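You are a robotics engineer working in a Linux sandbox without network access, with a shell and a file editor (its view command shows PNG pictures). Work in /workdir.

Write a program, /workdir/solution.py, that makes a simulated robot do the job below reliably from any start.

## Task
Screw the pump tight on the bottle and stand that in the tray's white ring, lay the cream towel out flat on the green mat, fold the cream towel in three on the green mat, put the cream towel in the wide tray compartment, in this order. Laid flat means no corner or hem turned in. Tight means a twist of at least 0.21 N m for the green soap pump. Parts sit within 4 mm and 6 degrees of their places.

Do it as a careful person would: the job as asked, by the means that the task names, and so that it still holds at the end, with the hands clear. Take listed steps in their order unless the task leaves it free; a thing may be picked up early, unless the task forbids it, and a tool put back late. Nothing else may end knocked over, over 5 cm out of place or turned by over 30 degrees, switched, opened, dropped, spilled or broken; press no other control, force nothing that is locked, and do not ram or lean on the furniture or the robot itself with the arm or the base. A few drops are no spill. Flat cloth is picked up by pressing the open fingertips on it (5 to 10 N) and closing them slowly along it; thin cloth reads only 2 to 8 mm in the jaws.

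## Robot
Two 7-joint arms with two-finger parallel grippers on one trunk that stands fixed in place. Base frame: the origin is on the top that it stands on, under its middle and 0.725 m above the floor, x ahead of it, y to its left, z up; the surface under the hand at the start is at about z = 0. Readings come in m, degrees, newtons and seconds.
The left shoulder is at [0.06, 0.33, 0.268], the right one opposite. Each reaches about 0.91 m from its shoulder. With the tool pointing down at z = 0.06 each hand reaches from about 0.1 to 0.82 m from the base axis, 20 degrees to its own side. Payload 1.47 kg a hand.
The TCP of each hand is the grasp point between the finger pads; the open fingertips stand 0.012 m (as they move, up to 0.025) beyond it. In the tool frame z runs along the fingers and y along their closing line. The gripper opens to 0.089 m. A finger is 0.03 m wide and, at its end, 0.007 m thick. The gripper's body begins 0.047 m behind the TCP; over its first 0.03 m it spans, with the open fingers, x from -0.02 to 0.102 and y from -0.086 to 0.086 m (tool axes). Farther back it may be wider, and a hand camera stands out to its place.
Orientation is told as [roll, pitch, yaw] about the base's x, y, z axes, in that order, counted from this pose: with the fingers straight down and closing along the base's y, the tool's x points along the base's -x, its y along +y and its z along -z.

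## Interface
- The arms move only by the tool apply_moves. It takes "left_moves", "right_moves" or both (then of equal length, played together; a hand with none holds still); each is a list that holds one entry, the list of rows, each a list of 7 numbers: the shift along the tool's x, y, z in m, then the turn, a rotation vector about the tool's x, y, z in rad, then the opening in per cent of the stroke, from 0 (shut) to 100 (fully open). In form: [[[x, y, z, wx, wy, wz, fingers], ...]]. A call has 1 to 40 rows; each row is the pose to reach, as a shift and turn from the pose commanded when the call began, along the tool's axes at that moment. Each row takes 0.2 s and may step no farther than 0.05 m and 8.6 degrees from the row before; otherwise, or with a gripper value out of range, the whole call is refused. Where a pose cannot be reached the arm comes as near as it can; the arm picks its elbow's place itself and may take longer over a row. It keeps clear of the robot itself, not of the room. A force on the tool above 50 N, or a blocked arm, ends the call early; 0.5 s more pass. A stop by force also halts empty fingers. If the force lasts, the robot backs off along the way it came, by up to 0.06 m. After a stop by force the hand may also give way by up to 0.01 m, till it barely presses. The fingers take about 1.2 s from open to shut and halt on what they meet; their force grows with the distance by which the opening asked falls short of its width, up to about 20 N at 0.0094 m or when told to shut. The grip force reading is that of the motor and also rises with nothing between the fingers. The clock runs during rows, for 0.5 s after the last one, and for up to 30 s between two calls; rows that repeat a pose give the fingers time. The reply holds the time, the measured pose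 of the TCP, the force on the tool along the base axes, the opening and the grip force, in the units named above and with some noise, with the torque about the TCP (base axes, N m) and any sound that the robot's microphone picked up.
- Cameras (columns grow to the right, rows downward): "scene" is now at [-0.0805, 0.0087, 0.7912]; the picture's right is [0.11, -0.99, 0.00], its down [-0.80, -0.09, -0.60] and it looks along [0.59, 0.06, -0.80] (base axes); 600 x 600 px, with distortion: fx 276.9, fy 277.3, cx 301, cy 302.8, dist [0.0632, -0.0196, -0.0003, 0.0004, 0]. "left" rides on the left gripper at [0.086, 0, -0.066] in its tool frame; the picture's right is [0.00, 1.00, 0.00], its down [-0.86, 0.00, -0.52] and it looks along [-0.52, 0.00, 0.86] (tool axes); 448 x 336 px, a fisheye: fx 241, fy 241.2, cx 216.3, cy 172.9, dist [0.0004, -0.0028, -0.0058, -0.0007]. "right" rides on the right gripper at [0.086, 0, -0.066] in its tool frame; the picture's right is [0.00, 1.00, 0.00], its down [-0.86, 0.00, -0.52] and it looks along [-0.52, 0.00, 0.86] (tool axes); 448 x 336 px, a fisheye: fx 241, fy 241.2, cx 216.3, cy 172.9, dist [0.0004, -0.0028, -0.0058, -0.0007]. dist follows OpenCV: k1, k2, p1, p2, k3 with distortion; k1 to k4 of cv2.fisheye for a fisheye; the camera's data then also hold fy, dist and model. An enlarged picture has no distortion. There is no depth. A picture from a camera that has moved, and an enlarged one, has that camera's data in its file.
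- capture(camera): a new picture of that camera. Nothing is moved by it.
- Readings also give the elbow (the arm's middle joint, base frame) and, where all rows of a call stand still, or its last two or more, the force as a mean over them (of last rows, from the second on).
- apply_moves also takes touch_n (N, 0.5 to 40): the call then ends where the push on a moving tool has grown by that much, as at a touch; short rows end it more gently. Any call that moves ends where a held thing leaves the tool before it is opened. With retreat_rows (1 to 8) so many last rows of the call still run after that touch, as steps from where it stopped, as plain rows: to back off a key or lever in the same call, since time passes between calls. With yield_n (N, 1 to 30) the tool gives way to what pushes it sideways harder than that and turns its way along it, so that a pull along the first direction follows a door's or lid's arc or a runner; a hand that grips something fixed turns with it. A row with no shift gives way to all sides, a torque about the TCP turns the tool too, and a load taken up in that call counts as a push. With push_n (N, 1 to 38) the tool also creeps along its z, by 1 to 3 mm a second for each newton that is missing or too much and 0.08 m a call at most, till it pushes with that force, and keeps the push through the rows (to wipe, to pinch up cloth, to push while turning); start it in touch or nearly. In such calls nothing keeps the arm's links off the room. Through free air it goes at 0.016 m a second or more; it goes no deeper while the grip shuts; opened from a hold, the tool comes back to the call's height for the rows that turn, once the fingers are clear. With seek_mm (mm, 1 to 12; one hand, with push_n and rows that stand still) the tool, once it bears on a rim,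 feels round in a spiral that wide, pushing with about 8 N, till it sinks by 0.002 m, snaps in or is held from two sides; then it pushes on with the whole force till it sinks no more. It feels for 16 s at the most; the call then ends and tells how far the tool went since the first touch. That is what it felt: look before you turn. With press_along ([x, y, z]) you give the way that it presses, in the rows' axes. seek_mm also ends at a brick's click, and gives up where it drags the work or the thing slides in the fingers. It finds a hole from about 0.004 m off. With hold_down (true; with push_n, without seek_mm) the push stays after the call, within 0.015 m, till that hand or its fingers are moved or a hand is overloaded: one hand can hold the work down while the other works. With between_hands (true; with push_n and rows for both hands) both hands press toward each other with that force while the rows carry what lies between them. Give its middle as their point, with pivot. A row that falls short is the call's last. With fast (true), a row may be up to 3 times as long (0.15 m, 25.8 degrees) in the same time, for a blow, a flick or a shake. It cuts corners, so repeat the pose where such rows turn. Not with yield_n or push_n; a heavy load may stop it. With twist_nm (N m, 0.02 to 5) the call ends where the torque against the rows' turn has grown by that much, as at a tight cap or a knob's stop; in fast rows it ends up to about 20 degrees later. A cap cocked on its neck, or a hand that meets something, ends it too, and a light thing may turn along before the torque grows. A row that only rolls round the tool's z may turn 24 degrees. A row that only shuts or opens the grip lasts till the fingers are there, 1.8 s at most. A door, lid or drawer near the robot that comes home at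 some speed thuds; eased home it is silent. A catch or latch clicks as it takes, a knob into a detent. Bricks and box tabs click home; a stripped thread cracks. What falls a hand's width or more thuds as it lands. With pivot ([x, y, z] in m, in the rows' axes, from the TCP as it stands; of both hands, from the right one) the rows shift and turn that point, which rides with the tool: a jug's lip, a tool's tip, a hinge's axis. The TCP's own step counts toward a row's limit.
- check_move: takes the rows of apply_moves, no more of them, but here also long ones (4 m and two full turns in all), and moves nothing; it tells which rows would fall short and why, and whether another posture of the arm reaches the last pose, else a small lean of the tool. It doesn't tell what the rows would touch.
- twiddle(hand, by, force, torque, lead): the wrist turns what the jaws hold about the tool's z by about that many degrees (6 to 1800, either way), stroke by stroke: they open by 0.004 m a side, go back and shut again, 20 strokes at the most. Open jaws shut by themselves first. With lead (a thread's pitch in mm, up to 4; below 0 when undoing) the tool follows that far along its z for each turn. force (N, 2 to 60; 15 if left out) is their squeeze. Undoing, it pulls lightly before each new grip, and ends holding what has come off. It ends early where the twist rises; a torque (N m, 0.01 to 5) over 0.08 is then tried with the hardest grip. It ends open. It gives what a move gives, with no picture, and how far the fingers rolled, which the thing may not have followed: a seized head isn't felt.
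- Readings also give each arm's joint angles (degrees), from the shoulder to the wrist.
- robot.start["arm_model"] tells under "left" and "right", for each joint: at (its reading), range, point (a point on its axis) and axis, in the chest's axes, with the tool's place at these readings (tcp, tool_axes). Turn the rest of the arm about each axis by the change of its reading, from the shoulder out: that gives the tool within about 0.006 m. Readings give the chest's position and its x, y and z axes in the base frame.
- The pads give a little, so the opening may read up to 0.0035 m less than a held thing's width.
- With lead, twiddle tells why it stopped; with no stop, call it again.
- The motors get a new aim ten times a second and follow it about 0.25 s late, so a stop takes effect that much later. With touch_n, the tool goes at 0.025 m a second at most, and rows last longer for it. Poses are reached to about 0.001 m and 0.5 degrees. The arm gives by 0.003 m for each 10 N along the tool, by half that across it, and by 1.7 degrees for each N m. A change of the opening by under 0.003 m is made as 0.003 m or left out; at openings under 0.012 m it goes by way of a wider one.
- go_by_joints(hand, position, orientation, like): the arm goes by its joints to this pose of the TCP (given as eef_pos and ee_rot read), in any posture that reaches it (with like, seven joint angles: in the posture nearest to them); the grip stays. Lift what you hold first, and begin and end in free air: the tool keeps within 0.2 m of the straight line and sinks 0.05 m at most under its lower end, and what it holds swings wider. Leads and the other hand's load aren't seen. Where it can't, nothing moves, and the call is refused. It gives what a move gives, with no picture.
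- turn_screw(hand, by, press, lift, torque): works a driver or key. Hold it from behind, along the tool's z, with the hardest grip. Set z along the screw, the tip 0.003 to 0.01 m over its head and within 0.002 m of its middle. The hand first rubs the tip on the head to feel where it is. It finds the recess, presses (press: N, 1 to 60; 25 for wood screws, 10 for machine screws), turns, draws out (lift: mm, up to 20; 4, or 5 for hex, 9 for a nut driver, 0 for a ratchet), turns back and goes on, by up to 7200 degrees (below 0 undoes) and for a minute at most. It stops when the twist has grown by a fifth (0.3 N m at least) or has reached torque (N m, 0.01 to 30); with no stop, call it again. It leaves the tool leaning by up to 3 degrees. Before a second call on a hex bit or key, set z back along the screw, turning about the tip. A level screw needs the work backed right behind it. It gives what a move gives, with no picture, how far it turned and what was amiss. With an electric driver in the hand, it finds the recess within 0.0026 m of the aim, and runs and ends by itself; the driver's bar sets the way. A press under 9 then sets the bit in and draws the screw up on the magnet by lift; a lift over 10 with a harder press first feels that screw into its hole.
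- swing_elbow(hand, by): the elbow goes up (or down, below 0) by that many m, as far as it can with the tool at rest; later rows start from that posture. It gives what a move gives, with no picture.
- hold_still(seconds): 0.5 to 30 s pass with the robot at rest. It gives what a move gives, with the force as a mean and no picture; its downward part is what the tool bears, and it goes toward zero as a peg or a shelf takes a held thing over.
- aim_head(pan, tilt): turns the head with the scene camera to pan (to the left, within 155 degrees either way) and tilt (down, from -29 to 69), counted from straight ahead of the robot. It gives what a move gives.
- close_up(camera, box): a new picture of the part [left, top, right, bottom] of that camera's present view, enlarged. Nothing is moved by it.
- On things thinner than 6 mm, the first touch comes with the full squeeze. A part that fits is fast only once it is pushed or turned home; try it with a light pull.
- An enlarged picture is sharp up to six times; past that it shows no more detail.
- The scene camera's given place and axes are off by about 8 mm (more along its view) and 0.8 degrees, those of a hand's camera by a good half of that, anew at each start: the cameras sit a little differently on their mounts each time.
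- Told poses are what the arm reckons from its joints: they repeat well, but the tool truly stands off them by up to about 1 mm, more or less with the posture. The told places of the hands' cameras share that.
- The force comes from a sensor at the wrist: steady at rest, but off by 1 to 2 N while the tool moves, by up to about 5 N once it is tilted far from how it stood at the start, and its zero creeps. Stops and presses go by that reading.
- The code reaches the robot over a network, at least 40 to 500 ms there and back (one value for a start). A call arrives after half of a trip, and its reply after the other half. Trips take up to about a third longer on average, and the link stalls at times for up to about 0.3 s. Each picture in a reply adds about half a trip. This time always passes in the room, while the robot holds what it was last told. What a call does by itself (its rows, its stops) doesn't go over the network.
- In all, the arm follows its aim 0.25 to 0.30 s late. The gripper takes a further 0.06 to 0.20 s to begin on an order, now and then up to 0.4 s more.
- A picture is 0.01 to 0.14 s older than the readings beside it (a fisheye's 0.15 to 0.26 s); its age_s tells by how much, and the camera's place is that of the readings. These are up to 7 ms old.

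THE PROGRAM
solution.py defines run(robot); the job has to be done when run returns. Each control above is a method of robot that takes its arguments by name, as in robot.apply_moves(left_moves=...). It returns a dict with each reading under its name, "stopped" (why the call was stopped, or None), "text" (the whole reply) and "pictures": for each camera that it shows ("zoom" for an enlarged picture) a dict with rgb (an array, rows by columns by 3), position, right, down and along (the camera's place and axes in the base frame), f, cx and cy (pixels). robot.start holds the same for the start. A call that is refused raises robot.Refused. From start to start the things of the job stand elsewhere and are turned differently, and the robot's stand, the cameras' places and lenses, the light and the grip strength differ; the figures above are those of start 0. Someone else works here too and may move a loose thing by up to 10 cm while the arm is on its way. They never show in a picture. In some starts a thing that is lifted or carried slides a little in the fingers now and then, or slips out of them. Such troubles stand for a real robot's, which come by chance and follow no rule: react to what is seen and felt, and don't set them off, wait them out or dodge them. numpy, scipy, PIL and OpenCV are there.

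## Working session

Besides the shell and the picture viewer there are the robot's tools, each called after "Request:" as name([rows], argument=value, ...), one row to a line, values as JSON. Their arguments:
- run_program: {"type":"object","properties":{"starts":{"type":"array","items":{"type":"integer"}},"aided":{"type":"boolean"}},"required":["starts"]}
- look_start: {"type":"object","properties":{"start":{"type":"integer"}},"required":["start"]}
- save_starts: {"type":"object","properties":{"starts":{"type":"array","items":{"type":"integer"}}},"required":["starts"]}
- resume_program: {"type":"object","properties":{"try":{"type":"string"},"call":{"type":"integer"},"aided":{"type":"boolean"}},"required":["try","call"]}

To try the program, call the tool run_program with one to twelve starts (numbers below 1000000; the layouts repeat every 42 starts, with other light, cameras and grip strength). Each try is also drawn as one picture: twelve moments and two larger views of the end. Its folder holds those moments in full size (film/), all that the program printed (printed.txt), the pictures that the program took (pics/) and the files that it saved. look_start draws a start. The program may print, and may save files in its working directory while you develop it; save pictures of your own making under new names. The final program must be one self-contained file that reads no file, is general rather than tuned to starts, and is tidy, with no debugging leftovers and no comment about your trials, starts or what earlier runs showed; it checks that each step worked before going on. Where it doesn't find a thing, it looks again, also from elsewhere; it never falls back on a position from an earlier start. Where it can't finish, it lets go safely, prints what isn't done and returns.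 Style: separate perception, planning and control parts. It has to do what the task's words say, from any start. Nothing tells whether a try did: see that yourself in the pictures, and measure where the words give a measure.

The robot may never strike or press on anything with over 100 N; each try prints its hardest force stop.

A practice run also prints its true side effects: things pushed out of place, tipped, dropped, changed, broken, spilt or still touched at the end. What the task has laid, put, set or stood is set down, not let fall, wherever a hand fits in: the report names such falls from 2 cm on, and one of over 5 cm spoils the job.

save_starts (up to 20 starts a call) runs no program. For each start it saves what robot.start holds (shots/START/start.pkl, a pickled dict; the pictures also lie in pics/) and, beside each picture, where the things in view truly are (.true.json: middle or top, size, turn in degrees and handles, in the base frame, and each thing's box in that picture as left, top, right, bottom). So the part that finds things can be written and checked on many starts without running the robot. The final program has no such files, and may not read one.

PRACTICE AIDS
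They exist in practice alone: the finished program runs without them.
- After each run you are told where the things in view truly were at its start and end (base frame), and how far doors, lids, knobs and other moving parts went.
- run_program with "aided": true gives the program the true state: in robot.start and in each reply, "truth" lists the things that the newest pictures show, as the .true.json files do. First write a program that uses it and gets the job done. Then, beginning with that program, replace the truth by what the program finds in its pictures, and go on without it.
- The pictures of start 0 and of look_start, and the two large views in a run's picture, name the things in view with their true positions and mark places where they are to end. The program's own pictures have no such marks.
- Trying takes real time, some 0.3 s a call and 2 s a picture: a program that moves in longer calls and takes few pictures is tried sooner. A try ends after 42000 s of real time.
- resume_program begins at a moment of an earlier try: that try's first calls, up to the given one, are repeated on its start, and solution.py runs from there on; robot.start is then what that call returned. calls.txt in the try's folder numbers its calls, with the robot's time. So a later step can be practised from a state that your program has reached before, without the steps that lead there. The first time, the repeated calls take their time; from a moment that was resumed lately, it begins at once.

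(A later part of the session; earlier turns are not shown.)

View /workdir/v/m0.jpg

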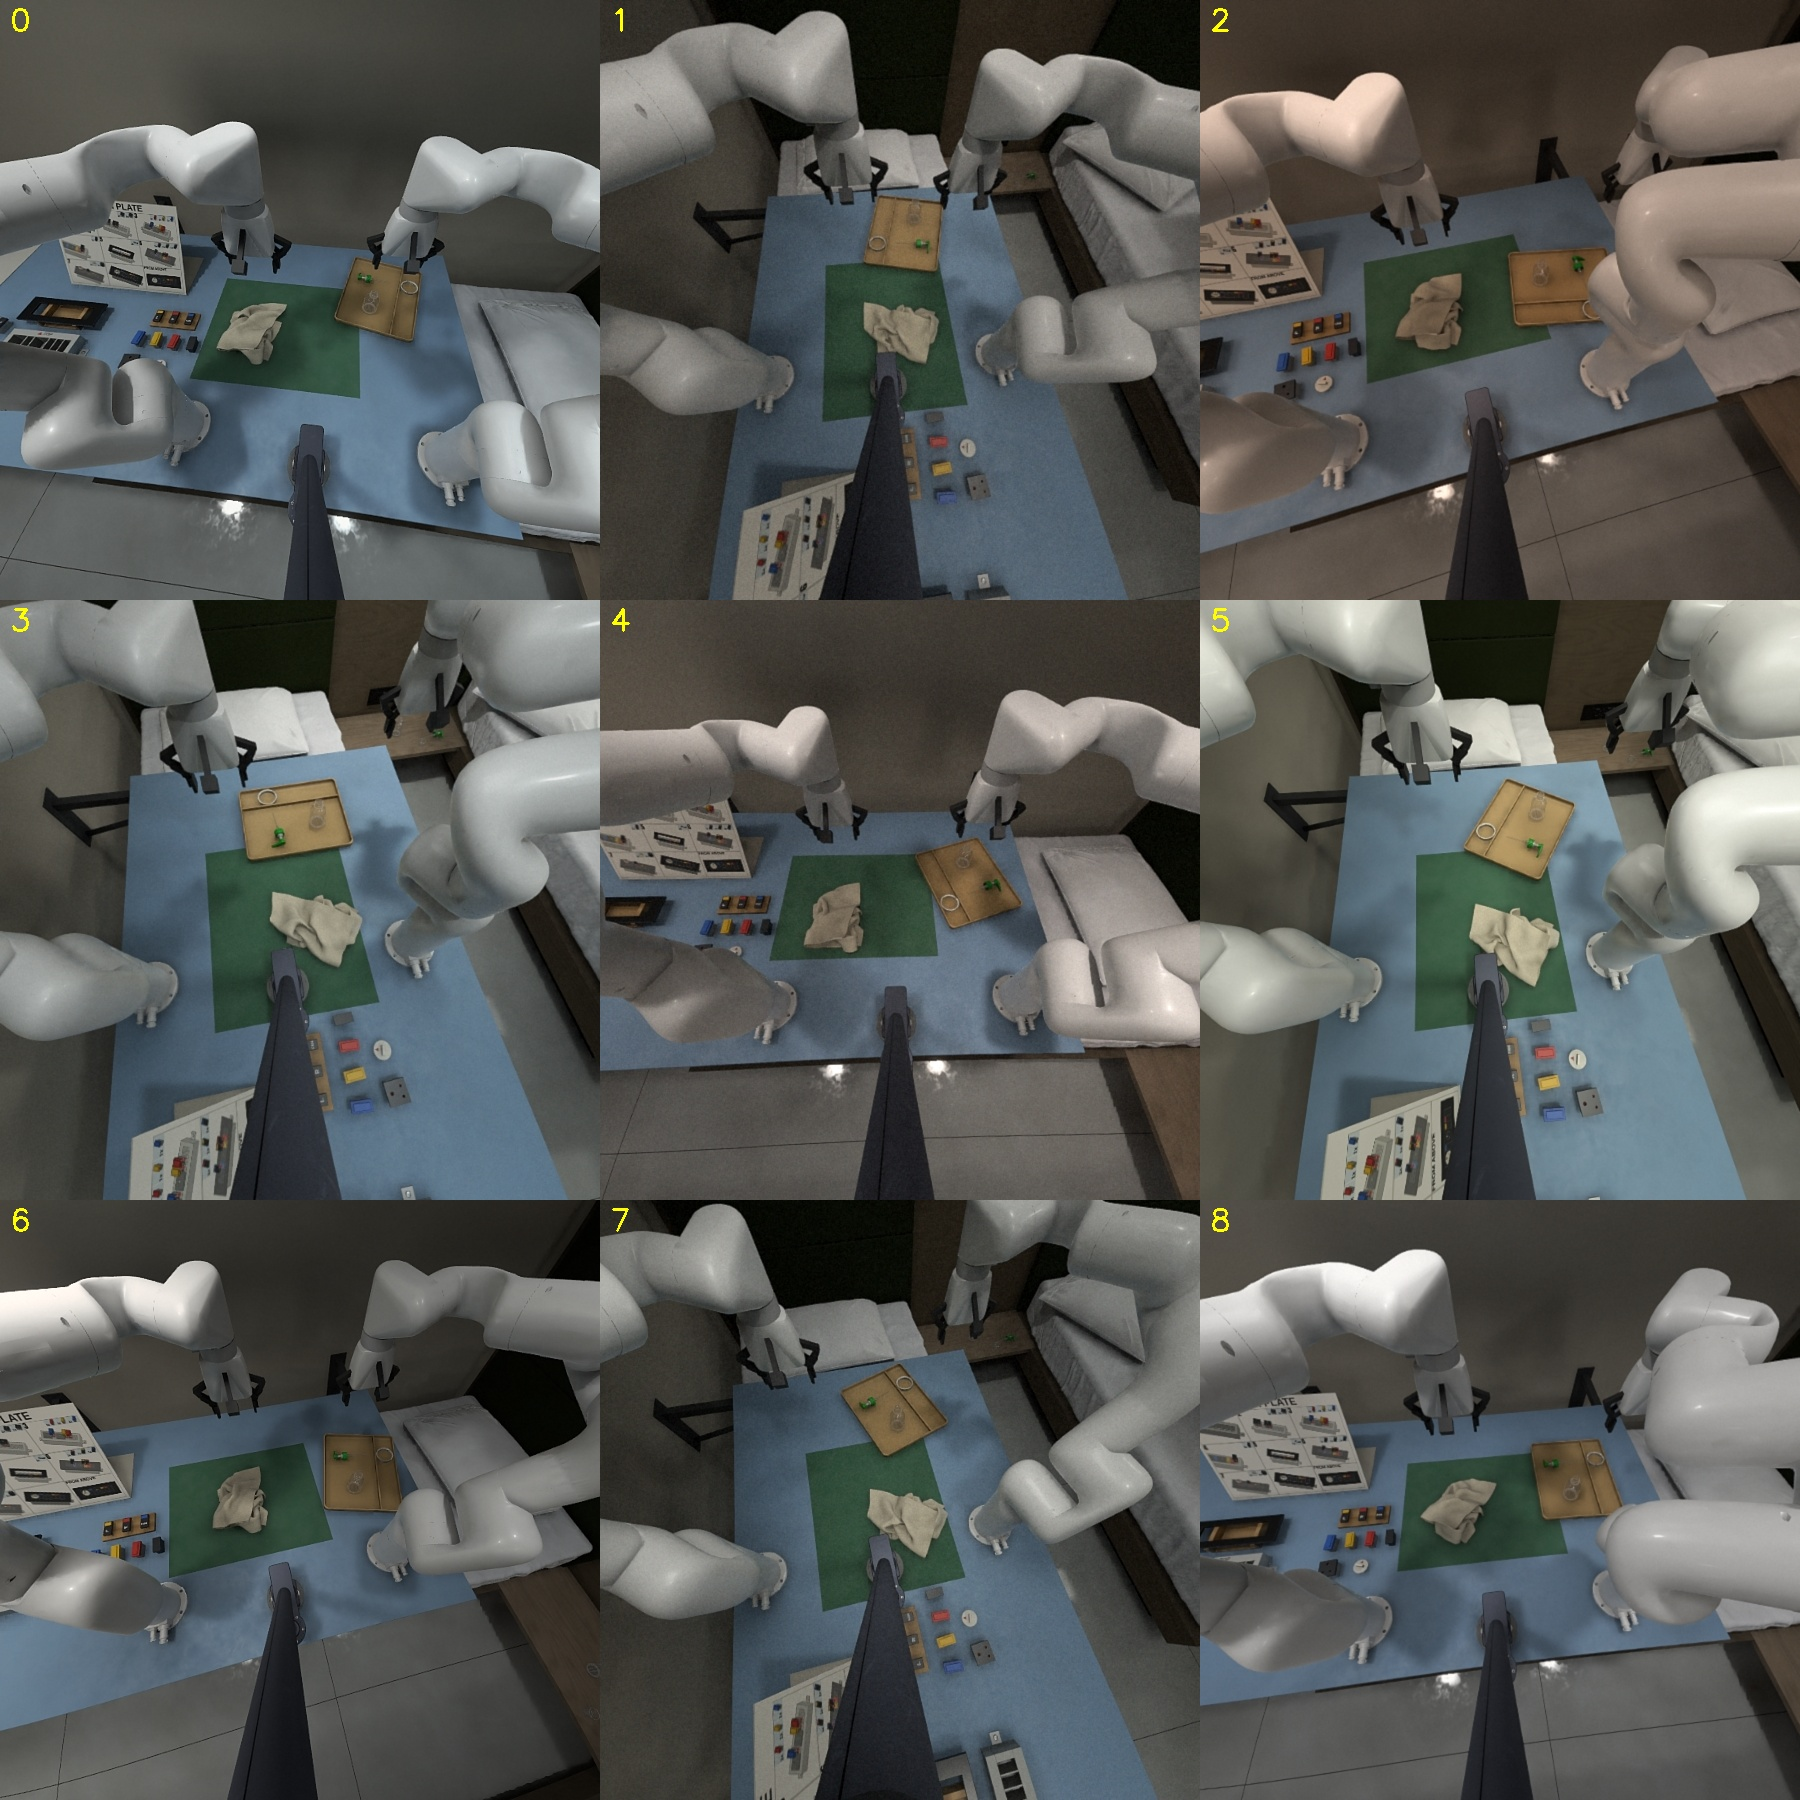

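View /workdir/v/m9.jpg

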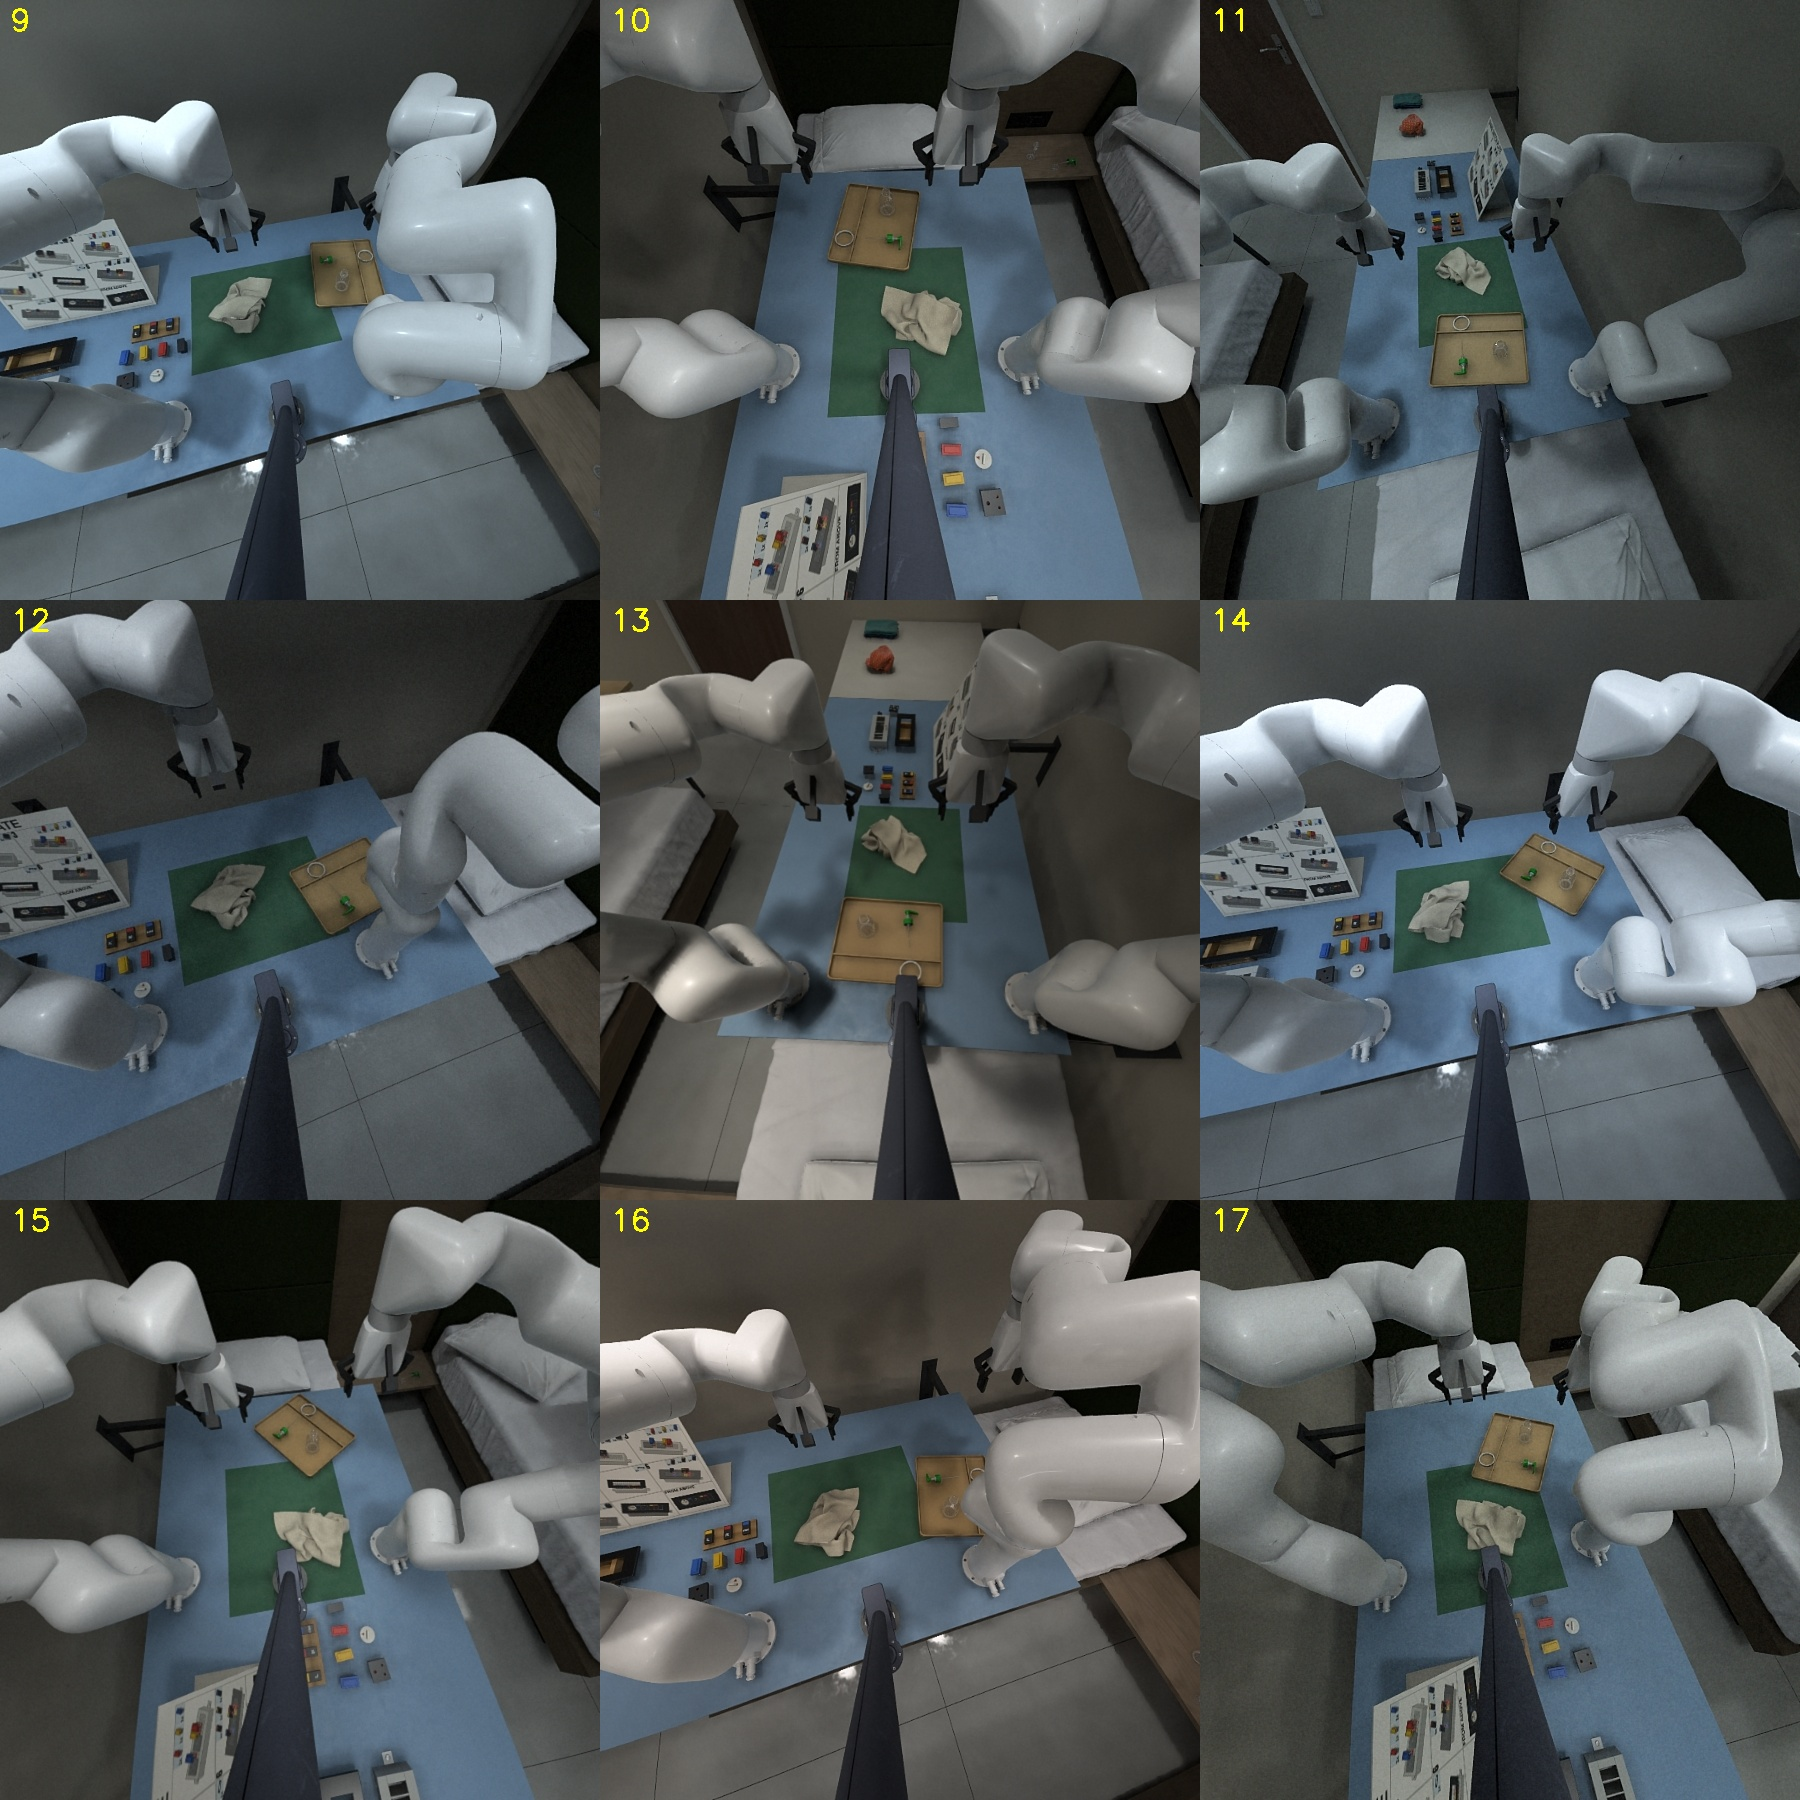

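```bash
cd /workdir; cat > s2.py <<'E'
import json,glob,pickle,sys
import numpy as np
np.set_printoptions(precision=3,suppress=True,linewidth=200)
for s in range(46):
    T={}
    for c in ['scene','left','right']:
        for t in json.load(open(f'shots/{s}/pics/000_{c}.true.json'))['things']:
            T.setdefault(t['name'],t)
    t=T['cream towel']; a=np.radians(T['green mat']['yaw'])
    R=np.array([[np.cos(a),-np.sin(a),0],[np.sin(a),np.cos(a),0],[0,0,1]])
    oc=(np.array(t['own_corners'])-np.array(t['centre'])*[1,1,0])@R
    tr=T['washstand tray']; a=np.radians(tr['yaw'])
    R2=np.array([[np.cos(a),-np.sin(a),0],[np.sin(a),np.cos(a),0],[0,0,1]])
    f=lambda n:(np.array(T[n]['centre'])-np.array(tr['centre'])*[1,1,0])@R2
    print(s,oc.ravel(), '| in tray: bottle',f('ribbed bottle'),'pump',f('green soap pump'), T['green soap pump']['yaw']-tr['yaw'])
E
python3 s2.py
cat > geo.py <<'E'
import numpy as np, cv2, pickle
def load(s): return pickle.load(open(f'shots/{s}/start.pkl','rb'))
def project(p,P):
    P=np.asarray(P,float); d=P-np.asarray(p['position'])
    x=d@np.asarray(p['right']);y=d@np.asarray(p['down']);z=d@np.asarray(p['along'])
    k=p.get('dist'); m=p.get('model'); fy=p.get('fy',p['f'])
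    if m=='fisheye':
        r=np.hypot(x,y)+1e-12; th=np.arctan2(r,z); t2=th*th
        td=th*(1+t2*(k[0]+t2*(k[1]+t2*(k[2]+t2*k[3]))))
        u,v=x/r*td,y/r*td
    else:
        u,v=x/z,y/z
        if k is not None:
            r2=u*u+v*v; s=1+r2*(k[0]+r2*(k[1]+r2*k[4]))
            u,v=u*s+2*k[2]*u*v+k[3]*(r2+2*u*u), v*s+k[2]*(r2+2*v*v)+2*k[3]*u*v
    return np.stack([p['cx']+p['f']*u,p['cy']+fy*v],-1)
def top(p,c,half,res,z=0,yaw=0):
    n=int(2*half/res); g=(np.arange(n)-(n-1)/2)*res
    X,Y=np.meshgrid(-g,-g,indexing='ij')
    ca,sa=np.cos(yaw),np.sin(yaw)
    P=np.stack([c[0]+ca*X-sa*Y,c[1]+sa*X+ca*Y,np.full_like(X,z)],-1)
    uv=project(p,P).astype(np.float32)
    return cv2.remap(p['rgb'],uv[...,0],uv[...,1],cv2.INTER_CUBIC)
E
python3 - <<'E'
from geo import *
import json
ims=[]
for s in range(12):
    d=load(s)
    T={t['name']:t for t in json.load(open(f'shots/{s}/pics/000_scene.true.json'))['things']}
    ims.append(top(d['pictures']['left' if T['cream towel']['centre'][1]>0 else 'scene'],T['cream towel']['centre'],0.2,0.001,0.01,np.radians(T['green mat']['yaw']+90))[:,:,::-1])
cv2.imwrite('v/t.jpg',np.vstack([np.hstack(ims[i:i+4]) for i in (0,4,8)]))
E
```

```text
0 [ 0.073 -0.09   0.007  0.092  0.053  0.003  0.099  0.129  0.003  0.033 -0.083  0.058] | in tray: bottle [0.025 0.07  0.051] pump [ 0.023 -0.058  0.02 ] -83.0
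1 [ 0.055 -0.105  0.007  0.081 -0.008  0.007  0.112  0.121  0.006  0.014 -0.083  0.052] | in tray: bottle [0.025 0.07  0.051] pump [ 0.024 -0.058  0.02 ] 277.0
2 [ 0.052 -0.106  0.005  0.086 -0.006  0.005  0.106  0.128  0.004  0.009 -0.085  0.056] | in tray: bottle [0.026 0.07  0.051] pump [ 0.023 -0.059  0.02 ] -84.0
3 [ 0.027 -0.113  0.005  0.084 -0.021  0.006  0.124  0.113  0.006 -0.006 -0.088  0.054] | in tray: bottle [0.025 0.071 0.051] pump [ 0.023 -0.057  0.02 ] 277.0
4 [ 0.08  -0.082  0.005  0.078  0.023  0.006  0.064  0.153  0.003  0.031 -0.077  0.056] | in tray: bottle [0.025 0.07  0.051] pump [ 0.023 -0.058  0.02 ] -83.0
5 [ 0.041 -0.109  0.006  0.091 -0.018  0.027  0.128  0.104  0.005 -0.007 -0.083  0.063] | in tray: bottle [0.025 0.07  0.051] pump [ 0.022 -0.058  0.02 ] 277.0
6 [ 0.069 -0.092  0.006  0.081  0.006  0.006  0.083  0.141  0.004  0.023 -0.087  0.056] | in tray: bottle [0.025 0.07  0.051] pump [ 0.024 -0.058  0.02 ] -83.0
7 [ 0.023 -0.115  0.005  0.083 -0.022  0.005  0.13   0.099  0.006 -0.007 -0.082  0.055] | in tray: bottle [0.025 0.07  0.051] pump [ 0.023 -0.059  0.02 ] -83.0
8 [ 0.022 -0.116  0.007  0.082 -0.028  0.007  0.136  0.094  0.006 -0.009 -0.086  0.054] | in tray: bottle [0.026 0.07  0.051] pump [ 0.023 -0.058  0.02 ] -83.0
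9 [ 0.018 -0.107  0.003  0.081 -0.018  0.005  0.128  0.101  0.005 -0.004 -0.077  0.061] | in tray: bottle [0.025 0.069 0.051] pump [ 0.022 -0.058  0.02 ] -84.0
10 [ 0.047 -0.106  0.006  0.081 -0.013  0.006  0.115  0.115  0.005  0.006 -0.085  0.058] | in tray: bottle [0.025 0.07  0.051] pump [ 0.022 -0.058  0.02 ] 276.0
11 [-0.    -0.11   0.006  0.073 -0.035  0.005  0.151  0.066  0.005 -0.025 -0.078  0.055] | in tray: bottle [0.025 0.07  0.051] pump [ 0.022 -0.058  0.02 ] -83.0
12 [-0.    -0.112  0.005  0.074 -0.037  0.005  0.142  0.076  0.006 -0.027 -0.081  0.059] | in tray: bottle [0.025 0.07  0.051] pump [ 0.022 -0.058  0.02 ] 276.0
13 [ 0.017 -0.114  0.005  0.077 -0.029  0.008  0.141  0.085  0.006 -0.018 -0.081  0.056] | in tray: bottle [0.026 0.069 0.051] pump [ 0.022 -0.059  0.02 ] -84.0
14 [ 0.056 -0.103  0.007  0.087 -0.003  0.007  0.112  0.122  0.006  0.008 -0.084  0.055] | in tray: bottle [0.025 0.07  0.051] pump [ 0.022 -0.058  0.02 ] -83.0
15 [ 0.058 -0.101  0.006  0.091 -0.009  0.023  0.103  0.131  0.004  0.013 -0.084  0.059] | in tray: bottle [0.026 0.07  0.051] pump [ 0.023 -0.059  0.02 ] -84.0
16 [ 0.044 -0.11   0.006  0.101  0.025  0.003  0.117  0.112  0.007 -0.007 -0.086  0.062] | in tray: bottle [0.025 0.07  0.051] pump [ 0.022 -0.058  0.02 ] -84.0
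17 [ 0.039 -0.107  0.005  0.105  0.019  0.003  0.128  0.108  0.004  0.003 -0.087  0.055] | in tray: bottle [0.025 0.069 0.051] pump [ 0.022 -0.059  0.02 ] 276.0
18 [-0.004 -0.116  0.006  0.066 -0.044  0.004  0.149  0.069  0.007 -0.031 -0.078  0.055] | in tray: bottle [0.024 0.071 0.051] pump [ 0.023 -0.058  0.02 ] -83.0
19 [ 0.067 -0.093  0.006  0.08   0.004  0.005  0.086  0.139  0.005  0.021 -0.086  0.06 ] | in tray: bottle [0.025 0.07  0.051] pump [ 0.023 -0.058  0.02 ] -84.0
20 [ 0.027 -0.112  0.006  0.09   0.021  0.003  0.144  0.076  0.005 -0.016 -0.092  0.058] | in tray: bottle [0.025 0.069 0.051] pump [ 0.023 -0.059  0.02 ] -83.0
21 [ 0.063 -0.098  0.007  0.095  0.003  0.021  0.098  0.133  0.006  0.022 -0.081  0.057] | in tray: bottle [0.026 0.07  0.051] pump [ 0.024 -0.058  0.02 ] 277.0
22 [ 0.057 -0.105  0.007  0.087 -0.005  0.006  0.11   0.126  0.004  0.012 -0.084  0.052] | in tray: bottle [0.025 0.07  0.051] pump [ 0.024 -0.058  0.02 ] -83.0
23 [ 0.043 -0.109  0.007  0.1    0.024  0.003  0.128  0.102  0.005 -0.011 -0.089  0.061] | in tray: bottle [0.025 0.07  0.051] pump [ 0.022 -0.058  0.02 ] 277.0
24 [ 0.072 -0.094  0.007  0.088  0.008  0.013  0.087  0.142  0.006  0.027 -0.081  0.06 ] | in tray: bottle [0.026 0.07  0.051] pump [ 0.023 -0.058  0.02 ] -83.0
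25 [ 0.077 -0.084  0.007  0.09   0.018  0.023  0.073  0.149  0.006  0.033 -0.078  0.055] | in tray: bottle [0.026 0.07  0.051] pump [ 0.023 -0.058  0.02 ] -84.0
26 [-0.008 -0.11   0.006  0.072 -0.04   0.006  0.151  0.066  0.005 -0.025 -0.08   0.057] | in tray: bottle [0.025 0.071 0.051] pump [ 0.022 -0.058  0.02 ] 277.0
27 [ 0.061 -0.092  0.003  0.075  0.006  0.004  0.083  0.14   0.005  0.024 -0.084  0.059] | in tray: bottle [0.025 0.07  0.051] pump [ 0.022 -0.059  0.02 ] -84.0
28 [ 0.011 -0.112  0.006  0.076 -0.03   0.005  0.135  0.092  0.006 -0.022 -0.085  0.058] | in tray: bottle [0.025 0.07  0.051] pump [ 0.022 -0.058  0.02 ] -83.0
29 [ 0.036 -0.106  0.007  0.096 -0.016  0.023  0.121  0.113  0.005  0.002 -0.083  0.059] | in tray: bottle [0.026 0.07  0.051] pump [ 0.023 -0.058  0.02 ] -84.0
30 [-0.    -0.112  0.005  0.074 -0.037  0.005  0.144  0.077  0.005 -0.021 -0.083  0.058] | in tray: bottle [0.026 0.07  0.051] pump [ 0.023 -0.058  0.02 ] 277.0
31 [ 0.082 -0.078  0.006  0.076  0.028  0.007  0.062  0.154  0.004  0.043 -0.07   0.056] | in tray: bottle [0.024 0.07  0.051] pump [ 0.023 -0.058  0.02 ] 277.0
32 [ 0.082 -0.082  0.007  0.088  0.02   0.019  0.064  0.152  0.005  0.041 -0.075  0.055] | in tray: bottle [0.025 0.07  0.051] pump [ 0.022 -0.058  0.02 ] -83.0
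33 [ 0.041 -0.109  0.006  0.093 -0.015  0.019  0.126  0.105  0.006 -0.006 -0.089  0.058] | in tray: bottle [0.025 0.07  0.051] pump [ 0.023 -0.058  0.02 ] 277.0
34 [ 0.039 -0.107  0.005  0.094 -0.013  0.018  0.115  0.12   0.006  0.007 -0.084  0.053] | in tray: bottle [0.025 0.07  0.051] pump [ 0.022 -0.058  0.02 ] -84.0
35 [ 0.078 -0.078  0.005  0.077  0.025  0.005  0.054  0.155  0.003  0.047 -0.07   0.056] | in tray: bottle [0.025 0.07  0.051] pump [ 0.023 -0.058  0.02 ] -83.0
36 [ 0.083 -0.083  0.008  0.079  0.018  0.006  0.069  0.15   0.003  0.038 -0.076  0.054] | in tray: bottle [0.026 0.07  0.051] pump [ 0.023 -0.058  0.02 ] -84.0
37 [-0.005 -0.111  0.005  0.071 -0.041  0.006  0.152  0.066  0.005 -0.027 -0.08   0.058] | in tray: bottle [0.025 0.07  0.051] pump [ 0.024 -0.059  0.02 ] -83.0
38 [ 0.075 -0.079  0.005  0.077  0.02   0.006  0.054  0.155  0.004  0.04  -0.073  0.058] | in tray: bottle [0.025 0.07  0.051] pump [ 0.023 -0.058  0.02 ] -83.0
39 [ 0.003 -0.112  0.005  0.079 -0.033  0.006  0.14   0.087  0.004 -0.02  -0.083  0.057] | in tray: bottle [0.025 0.07  0.051] pump [ 0.023 -0.058  0.02 ] 277.0
40 [ 0.047 -0.108  0.007  0.08  -0.016  0.006  0.116  0.117  0.004  0.001 -0.086  0.058] | in tray: bottle [0.024 0.07  0.051] pump [ 0.023 -0.058  0.02 ] 277.0
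41 [ 0.066 -0.098  0.005  0.096  0.012  0.023  0.095  0.141  0.004  0.026 -0.082  0.054] | in tray: bottle [0.025 0.071 0.051] pump [ 0.023 -0.058  0.02 ] -83.0
42 [ 0.073 -0.09   0.007  0.092  0.053  0.003  0.099  0.129  0.003  0.033 -0.083  0.058] | in tray: bottle [0.025 0.07  0.051] pump [ 0.023 -0.058  0.02 ] -83.0
43 [ 0.055 -0.105  0.007  0.081 -0.008  0.007  0.112  0.121  0.006  0.014 -0.083  0.052] | in tray: bottle [0.025 0.07  0.051] pump [ 0.024 -0.058  0.02 ] 277.0
44 [ 0.052 -0.106  0.005  0.086 -0.006  0.005  0.106  0.128  0.004  0.009 -0.085  0.056] | in tray: bottle [0.025 0.069 0.051] pump [ 0.022 -0.059  0.02 ] -84.0
45 [ 0.027 -0.114  0.005  0.084 -0.021  0.006  0.124  0.113  0.006 -0.006 -0.088  0.054] | in tray: bottle [0.025 0.07  0.051] pump [ 0.023 -0.058  0.02 ] 277.0
```

View /workdir/v/t.jpg

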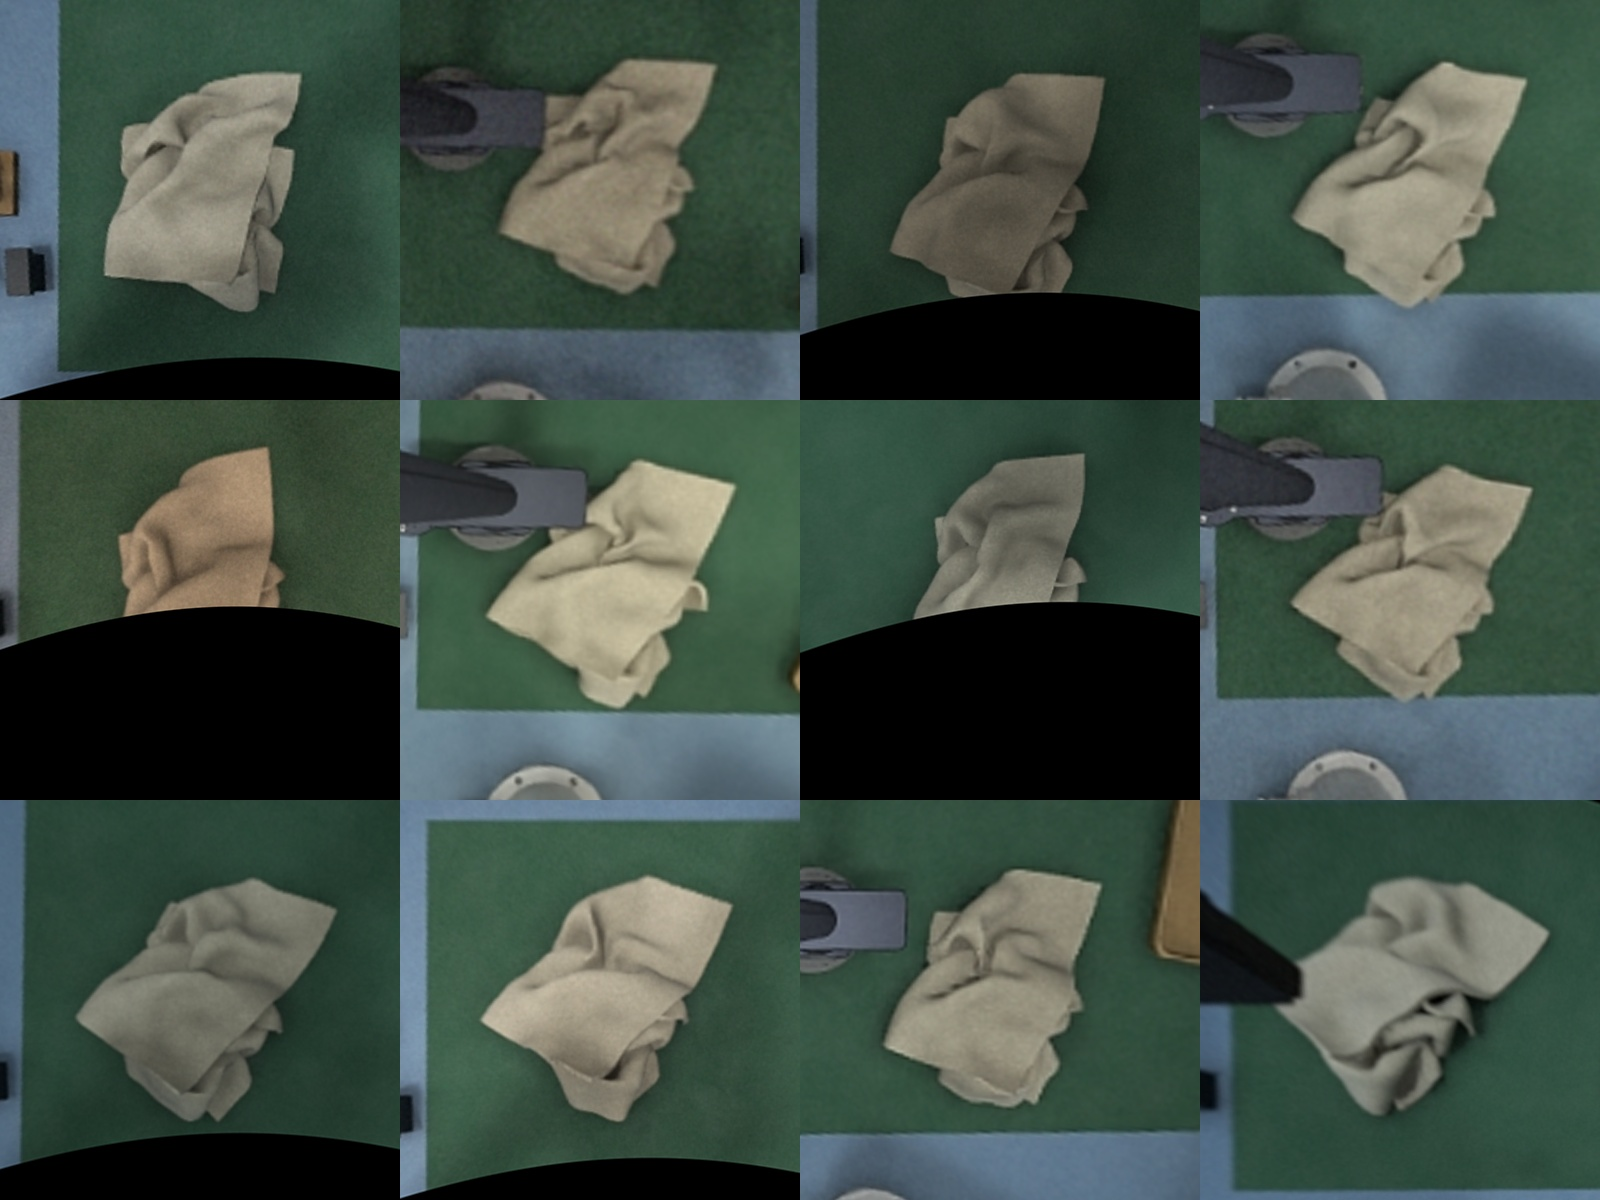

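```bash
cd /workdir; mkdir -p dev; cat > dev/lib0.py <<'E'
import numpy as np, cv2, time, pickle
from scipy.spatial.transform import Rotation as Rot
np.set_printoptions(precision=4,suppress=True,linewidth=200)
R0=np.diag([-1.,1,-1])
def rpy2R(r): return Rot.from_euler('xyz',r,degrees=True).as_matrix()@R0
def R2rpy(R): return Rot.from_matrix(R@R0.T).as_euler('xyz',degrees=True)
def Rz(d): return Rot.from_euler('z',d,degrees=True).as_matrix()
def ori(yaw,lean=0,roll=0):
    "lean>0: fingers point toward heading yaw (camera above)"
    return Rz(yaw)@Rot.from_euler('y',-lean,degrees=True).as_matrix()@Rot.from_euler('x',roll,degrees=True).as_matrix()@R0
def unit(v): v=np.asarray(v,float); return v/np.linalg.norm(v)
class Bot:
    def __init__(s,robot):
        s.r=robot; s.last=robot.start; s.cmd={}; s.g={}
        for h in('left','right'):
            s.sync(h); s.g[h]=100. if s.gap(h)>0.085 else (0. if s.last[h+'_grasp_force']>5 else s.gap(h)/0.089*100)
    def pose(s,h): return np.array(s.last[h+'_eef_pos']),rpy2R(s.last[h+'_ee_rot'])
    def gap(s,h): return s.last[h+'_finger_gap']
    def sync(s,h): s.cmd[h]=s.pose(h)
    def show(s,tag,hs=('left','right')):
        l=s.last
        for h in hs: print(f"{tag} t={l['clock']} {h[0]} p={l[h+'_eef_pos']} r={l[h+'_ee_rot']} F={l[h+'_force']} T={l[h+'_wrist_torque']} gap={l[h+'_finger_gap']} gf={l[h+'_grasp_force']}", l['stopped'] or '')
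        ex=[x for x in l['text'].split('\n') if not x.startswith(('left_','right_','clock','chest','head'))]
        if ex: print('   >>',ex)
    def rows(s,paths,**kw):
        n=max(len(v) for v in paths.values())
        for i in range(0,n,40):
            a={}
            for h,v in paths.items():
                v=(v+[v[-1]]*n)[:n][i:i+40]
                p0,Rc=s.cmd[h]
                a[h+'_moves']=[[[*map(float,Rc.T@(p-p0)),*map(float,Rot.from_matrix(Rc.T@R).as_rotvec()),float(g)] for p,R,g in v]]
                s.cmd[h]=(v[-1][0],v[-1][1]); s.g[h]=v[-1][2]
            s.last=s.r.apply_moves(**a,**kw)
            for h in paths:
                if s.last['stopped'] or 'push_n' in kw or 'yield_n' in kw or np.linalg.norm(s.pose(h)[0]-s.cmd[h][0])>0.006: s.sync(h)
            if s.last['stopped']: break
        return s.last
    def go(s,step=0.04,turn=8,n=None,hold=0,kw={},**tg):
        "tg: left=[(p,R,g),...] waypoints"
        tg={h:(v if isinstance(v,list) else [v]) for h,v in tg.items()}
        m=max(len(v) for v in tg.values())
        cur={h:(*s.cmd[h],s.g[h]) for h in tg}; out={h:[] for h in tg}
        for k in range(m):
            seg={}
            N=n or 1
            for h,v in tg.items():
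                p,R,g=v[min(k,len(v)-1)]; p0,Rc,g0=cur[h]
                p=p0 if p is None else np.array(p,float); R=Rc if R is None else R; g=g0 if g is None else g
                w=Rot.from_matrix(Rc.T@R).as_rotvec()
                N=max(N,int(np.ceil(np.linalg.norm(p-p0)/step)),int(np.ceil(np.degrees(np.linalg.norm(w))/turn)))
                seg[h]=(p0,Rc,g0,p,w,g); cur[h]=(p,R,g)
            for h,(p0,Rc,g0,p,w,g) in seg.items():
                for i in range(1,N+1):
                    t=i/N; out[h].append((p0+(p-p0)*t,Rc@Rot.from_rotvec(w*t).as_matrix(),g0+(g-g0)*t))
        for h in out: out[h]+= [out[h][-1]]*hold
        return s.rows(out,**kw)
    def truth(s,name):
        for t in s.last.get('truth',[]):
            if t['name']==name: return t
def camlook(target,yaw,dist,down=90):
    "tool pose so the hand camera looks at target from dist, heading yaw, depression down"
    R=ori(yaw,90-down-31.1)
    along=R@np.array([-0.5163,0,0.8564])
    c=np.asarray(target)-along*dist
    return c-R@np.array([0.086,0,-0.066]),R
def save(name,pic):
    cv2.imwrite(name+'.png',pic['rgb'][:,:,::-1]); pickle.dump(pic,open(name+'.pkl','wb'))
E
cat > dev/e1.py <<'E'
def run(robot):
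    b=Bot(robot)
    print(robot.start['truth'])
    T={t['name']:t for t in robot.start['truth']}
    pump=np.array(T['green soap pump']['centre']); bot=np.array(T['ribbed bottle']['centre'])
    t0=time.time()
    p,R=camlook(pump+[0,0.02,0],0,0.2,65)
    r=b.go(right=(p,R,100)); b.show('a'); print(r.keys(),r['pictures'].keys(),time.time()-t0, r['text'])
    z=robot.close_up(camera='right',box=[140,110,300,230]); print(z['text'],{k:(v if k!='rgb' else v.shape) for k,v in z['pictures']['zoom'].items()},time.time()-t0)
    save('pump1',z['pictures']['zoom'])
    p,R=camlook(pump+[0,0.02,0],0,0.2,90)
    r=b.go(right=(p,R,100)); b.show('a')
    save('pump2',robot.close_up(camera='right',box=[140,110,300,230])['pictures']['zoom'])
    p,R=camlook(bot,0,0.25,30)
    r=b.go(right=(p+[0,0,0.05],R,100)); b.show('a')
    save('bottle1',robot.close_up(camera='right',box=[120,100,320,300])['pictures']['zoom'])
    save('bottle0',robot.capture(camera='right')['pictures']['right'])
    p,R=camlook([0,0,0.1],-135,0.35,30)
    print(p)
    r=b.go(left=[(None,ori(-90),100),(p+[0,0,0.05],R,100)]); b.show('a')
    save('pole',robot.capture(camera='left')['pictures']['left'])
    print(time.time()-t0)
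    print(robot.check_move(left_moves=[[[0,0,0.1,0,0,0,100],[0,0,1.0,0,0,0,100]]]))
E
cat dev/lib0.py dev/e1.py > solution.py
```

```text
(no output)
```

Request:
run_program(starts=[0], aided=true)

```text
start 0: the program ran to its end; ended at 14 s after 10 calls; force stops 0; side effects: none; picture: runs/005_start0/film.png
truly, at the start (base frame, m): washstand tray middle [0.563, -0.204, 0.01], turned 77.0 degrees; ribbed bottle middle [0.5, -0.164, 0.051], turned 77.0 degrees; green soap pump middle [0.625, -0.195, 0.02], turned -6.0 degrees; cream towel middle [0.355, 0.223, 0.018], its own corners [[0.265, 0.15, 0.007], [0.408, 0.131, 0.003], [0.484, 0.124, 0.003], [0.272, 0.19, 0.058]], 32% lying open; green mat top [0.385, 0.12, 0.0], turned -90.0 degrees; wide tray compartment top [0.571, -0.17, 0.005], turned 77.0 degrees; green soap pump head middle [0.638, -0.132, 0.018], slid to -0.0 (shut 0.0, open 0.009); blank module middle [0.285, 0.392, 0.016], turned -87.0 degrees; blue barred rocker middle [0.375, 0.433, 0.021], turned -90.0 degrees; red switch module middle [0.285, 0.448, 0.018], turned -92.0 degrees; red barred rocker middle [0.375, 0.485, 0.021], turned -90.0 degrees
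truly, at the end (base frame, m): washstand tray middle [0.563, -0.204, 0.01], turned 77.0 degrees; ribbed bottle middle [0.5, -0.164, 0.051], turned 77.0 degrees; green soap pump middle [0.625, -0.195, 0.02], turned -6.0 degrees; cream towel middle [0.355, 0.223, 0.018], its own corners [[0.265, 0.15, 0.007], [0.408, 0.131, 0.003], [0.484, 0.124, 0.003], [0.272, 0.19, 0.058]], 32% lying open; green mat top [0.385, 0.12, 0.0], turned -90.0 degrees; wide tray compartment top [0.571, -0.17, 0.005], turned 77.0 degrees; green soap pump head middle [0.638, -0.132, 0.018], slid to -0.0 (shut 0.0, open 0.009); blank module middle [0.285, 0.392, 0.016], turned -87.0 degrees
truly, parts that move: green soap pump head slides from 0 (shut) to 9 (open) mm: -0 at the start, -0 to -0 on the way, -0 at the end
the tool's z of: [360.0, -70.0]"]
[0.1385 0.1385 0.2589]
a t=12.8 l p=[0.1685, 0.1429, 0.3138] r=[-1.8, -24.8, -127.7] F=[0.5, 0.3, 0.1] T=[-0.02, 0.06, -0.01] gap=0.0888 gf=0.1 
a t=12.8 r p=[0.3904, -0.1636, 0.2103] r=[0.1, -28.9, 0.0] F=[0.1, 0.8, -0.6] T=[-0.1, -0.03, -0.06] gap=0.0888 gf=0.1 
   >> ['left hand out of reach, approached as far as the arm can: row 19 (row 19: joint 2, 7 at its end (1 is at the shoulder); short by 0.031 m and 8.0 degrees)', "left joints allow a turn about the tool's z of: [0.0, -360.0]"]
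40.42519569396973
{'stopped': None, 'text': 'left hand would fall short: row 1, 2 (row 1: joint 2, 7 at its end (1 is at the shoulder); short by 0.097 m and 0.0 degrees; no clear posture reaches the last pose from here)', 'left hand would fall short': 'row 1, 2 (row 1: joint 2, 7 at its end (1 is at the shoulder); short by 0.097 m and 0.0 degrees; no clear posture reaches the last pose from here)', 'truth': [{'name': 'washstand tray', 'centre': [0.563, -0.204, 0.01], 'size': [0.26, 0.32, 0.02], 'yaw': 77.0, 'tilt': 0, 'foot_top_z': [0.0, 0.02]}, {'name': 'ribbed bottle', 'centre': [0.5, -0.164, 0.051], 'size': [0.05, 0.05, 0.09], 'yaw': 77.0, 'tilt': 0, 'foot_top_z': [0.006, 0.096]}, {'name': 'green soap pump', 'centre': [0.625, -0.195, 0.02], 'size': [0.029, 0.029, 0.094], 'yaw': -6.0, 'tilt': 90, 'foot_top_z': [0.001, 0.039]}, {'name': 'cream towel', 'centre': [0.355, 0.223, 0.018], 'corners': [[0.484, 0.124, 0.003], [0.429, 0.3, 0.003], [0.284, 0.317, 0.006], [0.265, 0.15, 0.007]], 'top_z': 0.058, 'own_corners': [[0.265, 0.15, 0.007], [0.408, 0.131, 0.003], [0.484, 0.124, 0.003], [0.272, 0.19, 0.058]], 'lies_open': 0.32}, {'name': 'green mat', 'top': [0.385, 0.12, 0.0], 'size': [0.5, 0.4], 'yaw': -90.0}, {'name': 'wide tray compartment', 'top': [0.571, -0.17, 0.005], 'size': [0.178, 0.306], 'yaw': 77.0}, {'name': 'green soap pump head', 'centre': [0.638, -0.132, 0.018], 'handles': [[0.633, -0.124, 0.021]], 'moves': 'slides', 'axis': [-0.11, -0.99, -0.01], 'now': -0.0, 'shut_open': [0.0, 0.009]}, {'name': 'blank module', 'centre': [0.285, 0.392, 0.016], 'size': [0.022, 0.045, 0.032], 'yaw': -87.0, 'tilt': 0, 'foot_top_z': [0.0, 0.032]}, {'name': 'red switch module', 'centre': [0.285, 0.448, 0.018], 'size': [0.022, 0.045, 0.036], 'yaw': -92.0, 'tilt': 0, 'foot_top_z': [0.0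, 0.036]}, {'name': 'socket guard', 'centre': [0.21, 0.47, 0.011], 'size': [0.04, 0.04, 0.021], 'yaw': -105.0, 'tilt': 0, 'foot_top_z': [0.0, 0.021]}], 'pictures': {}}
```

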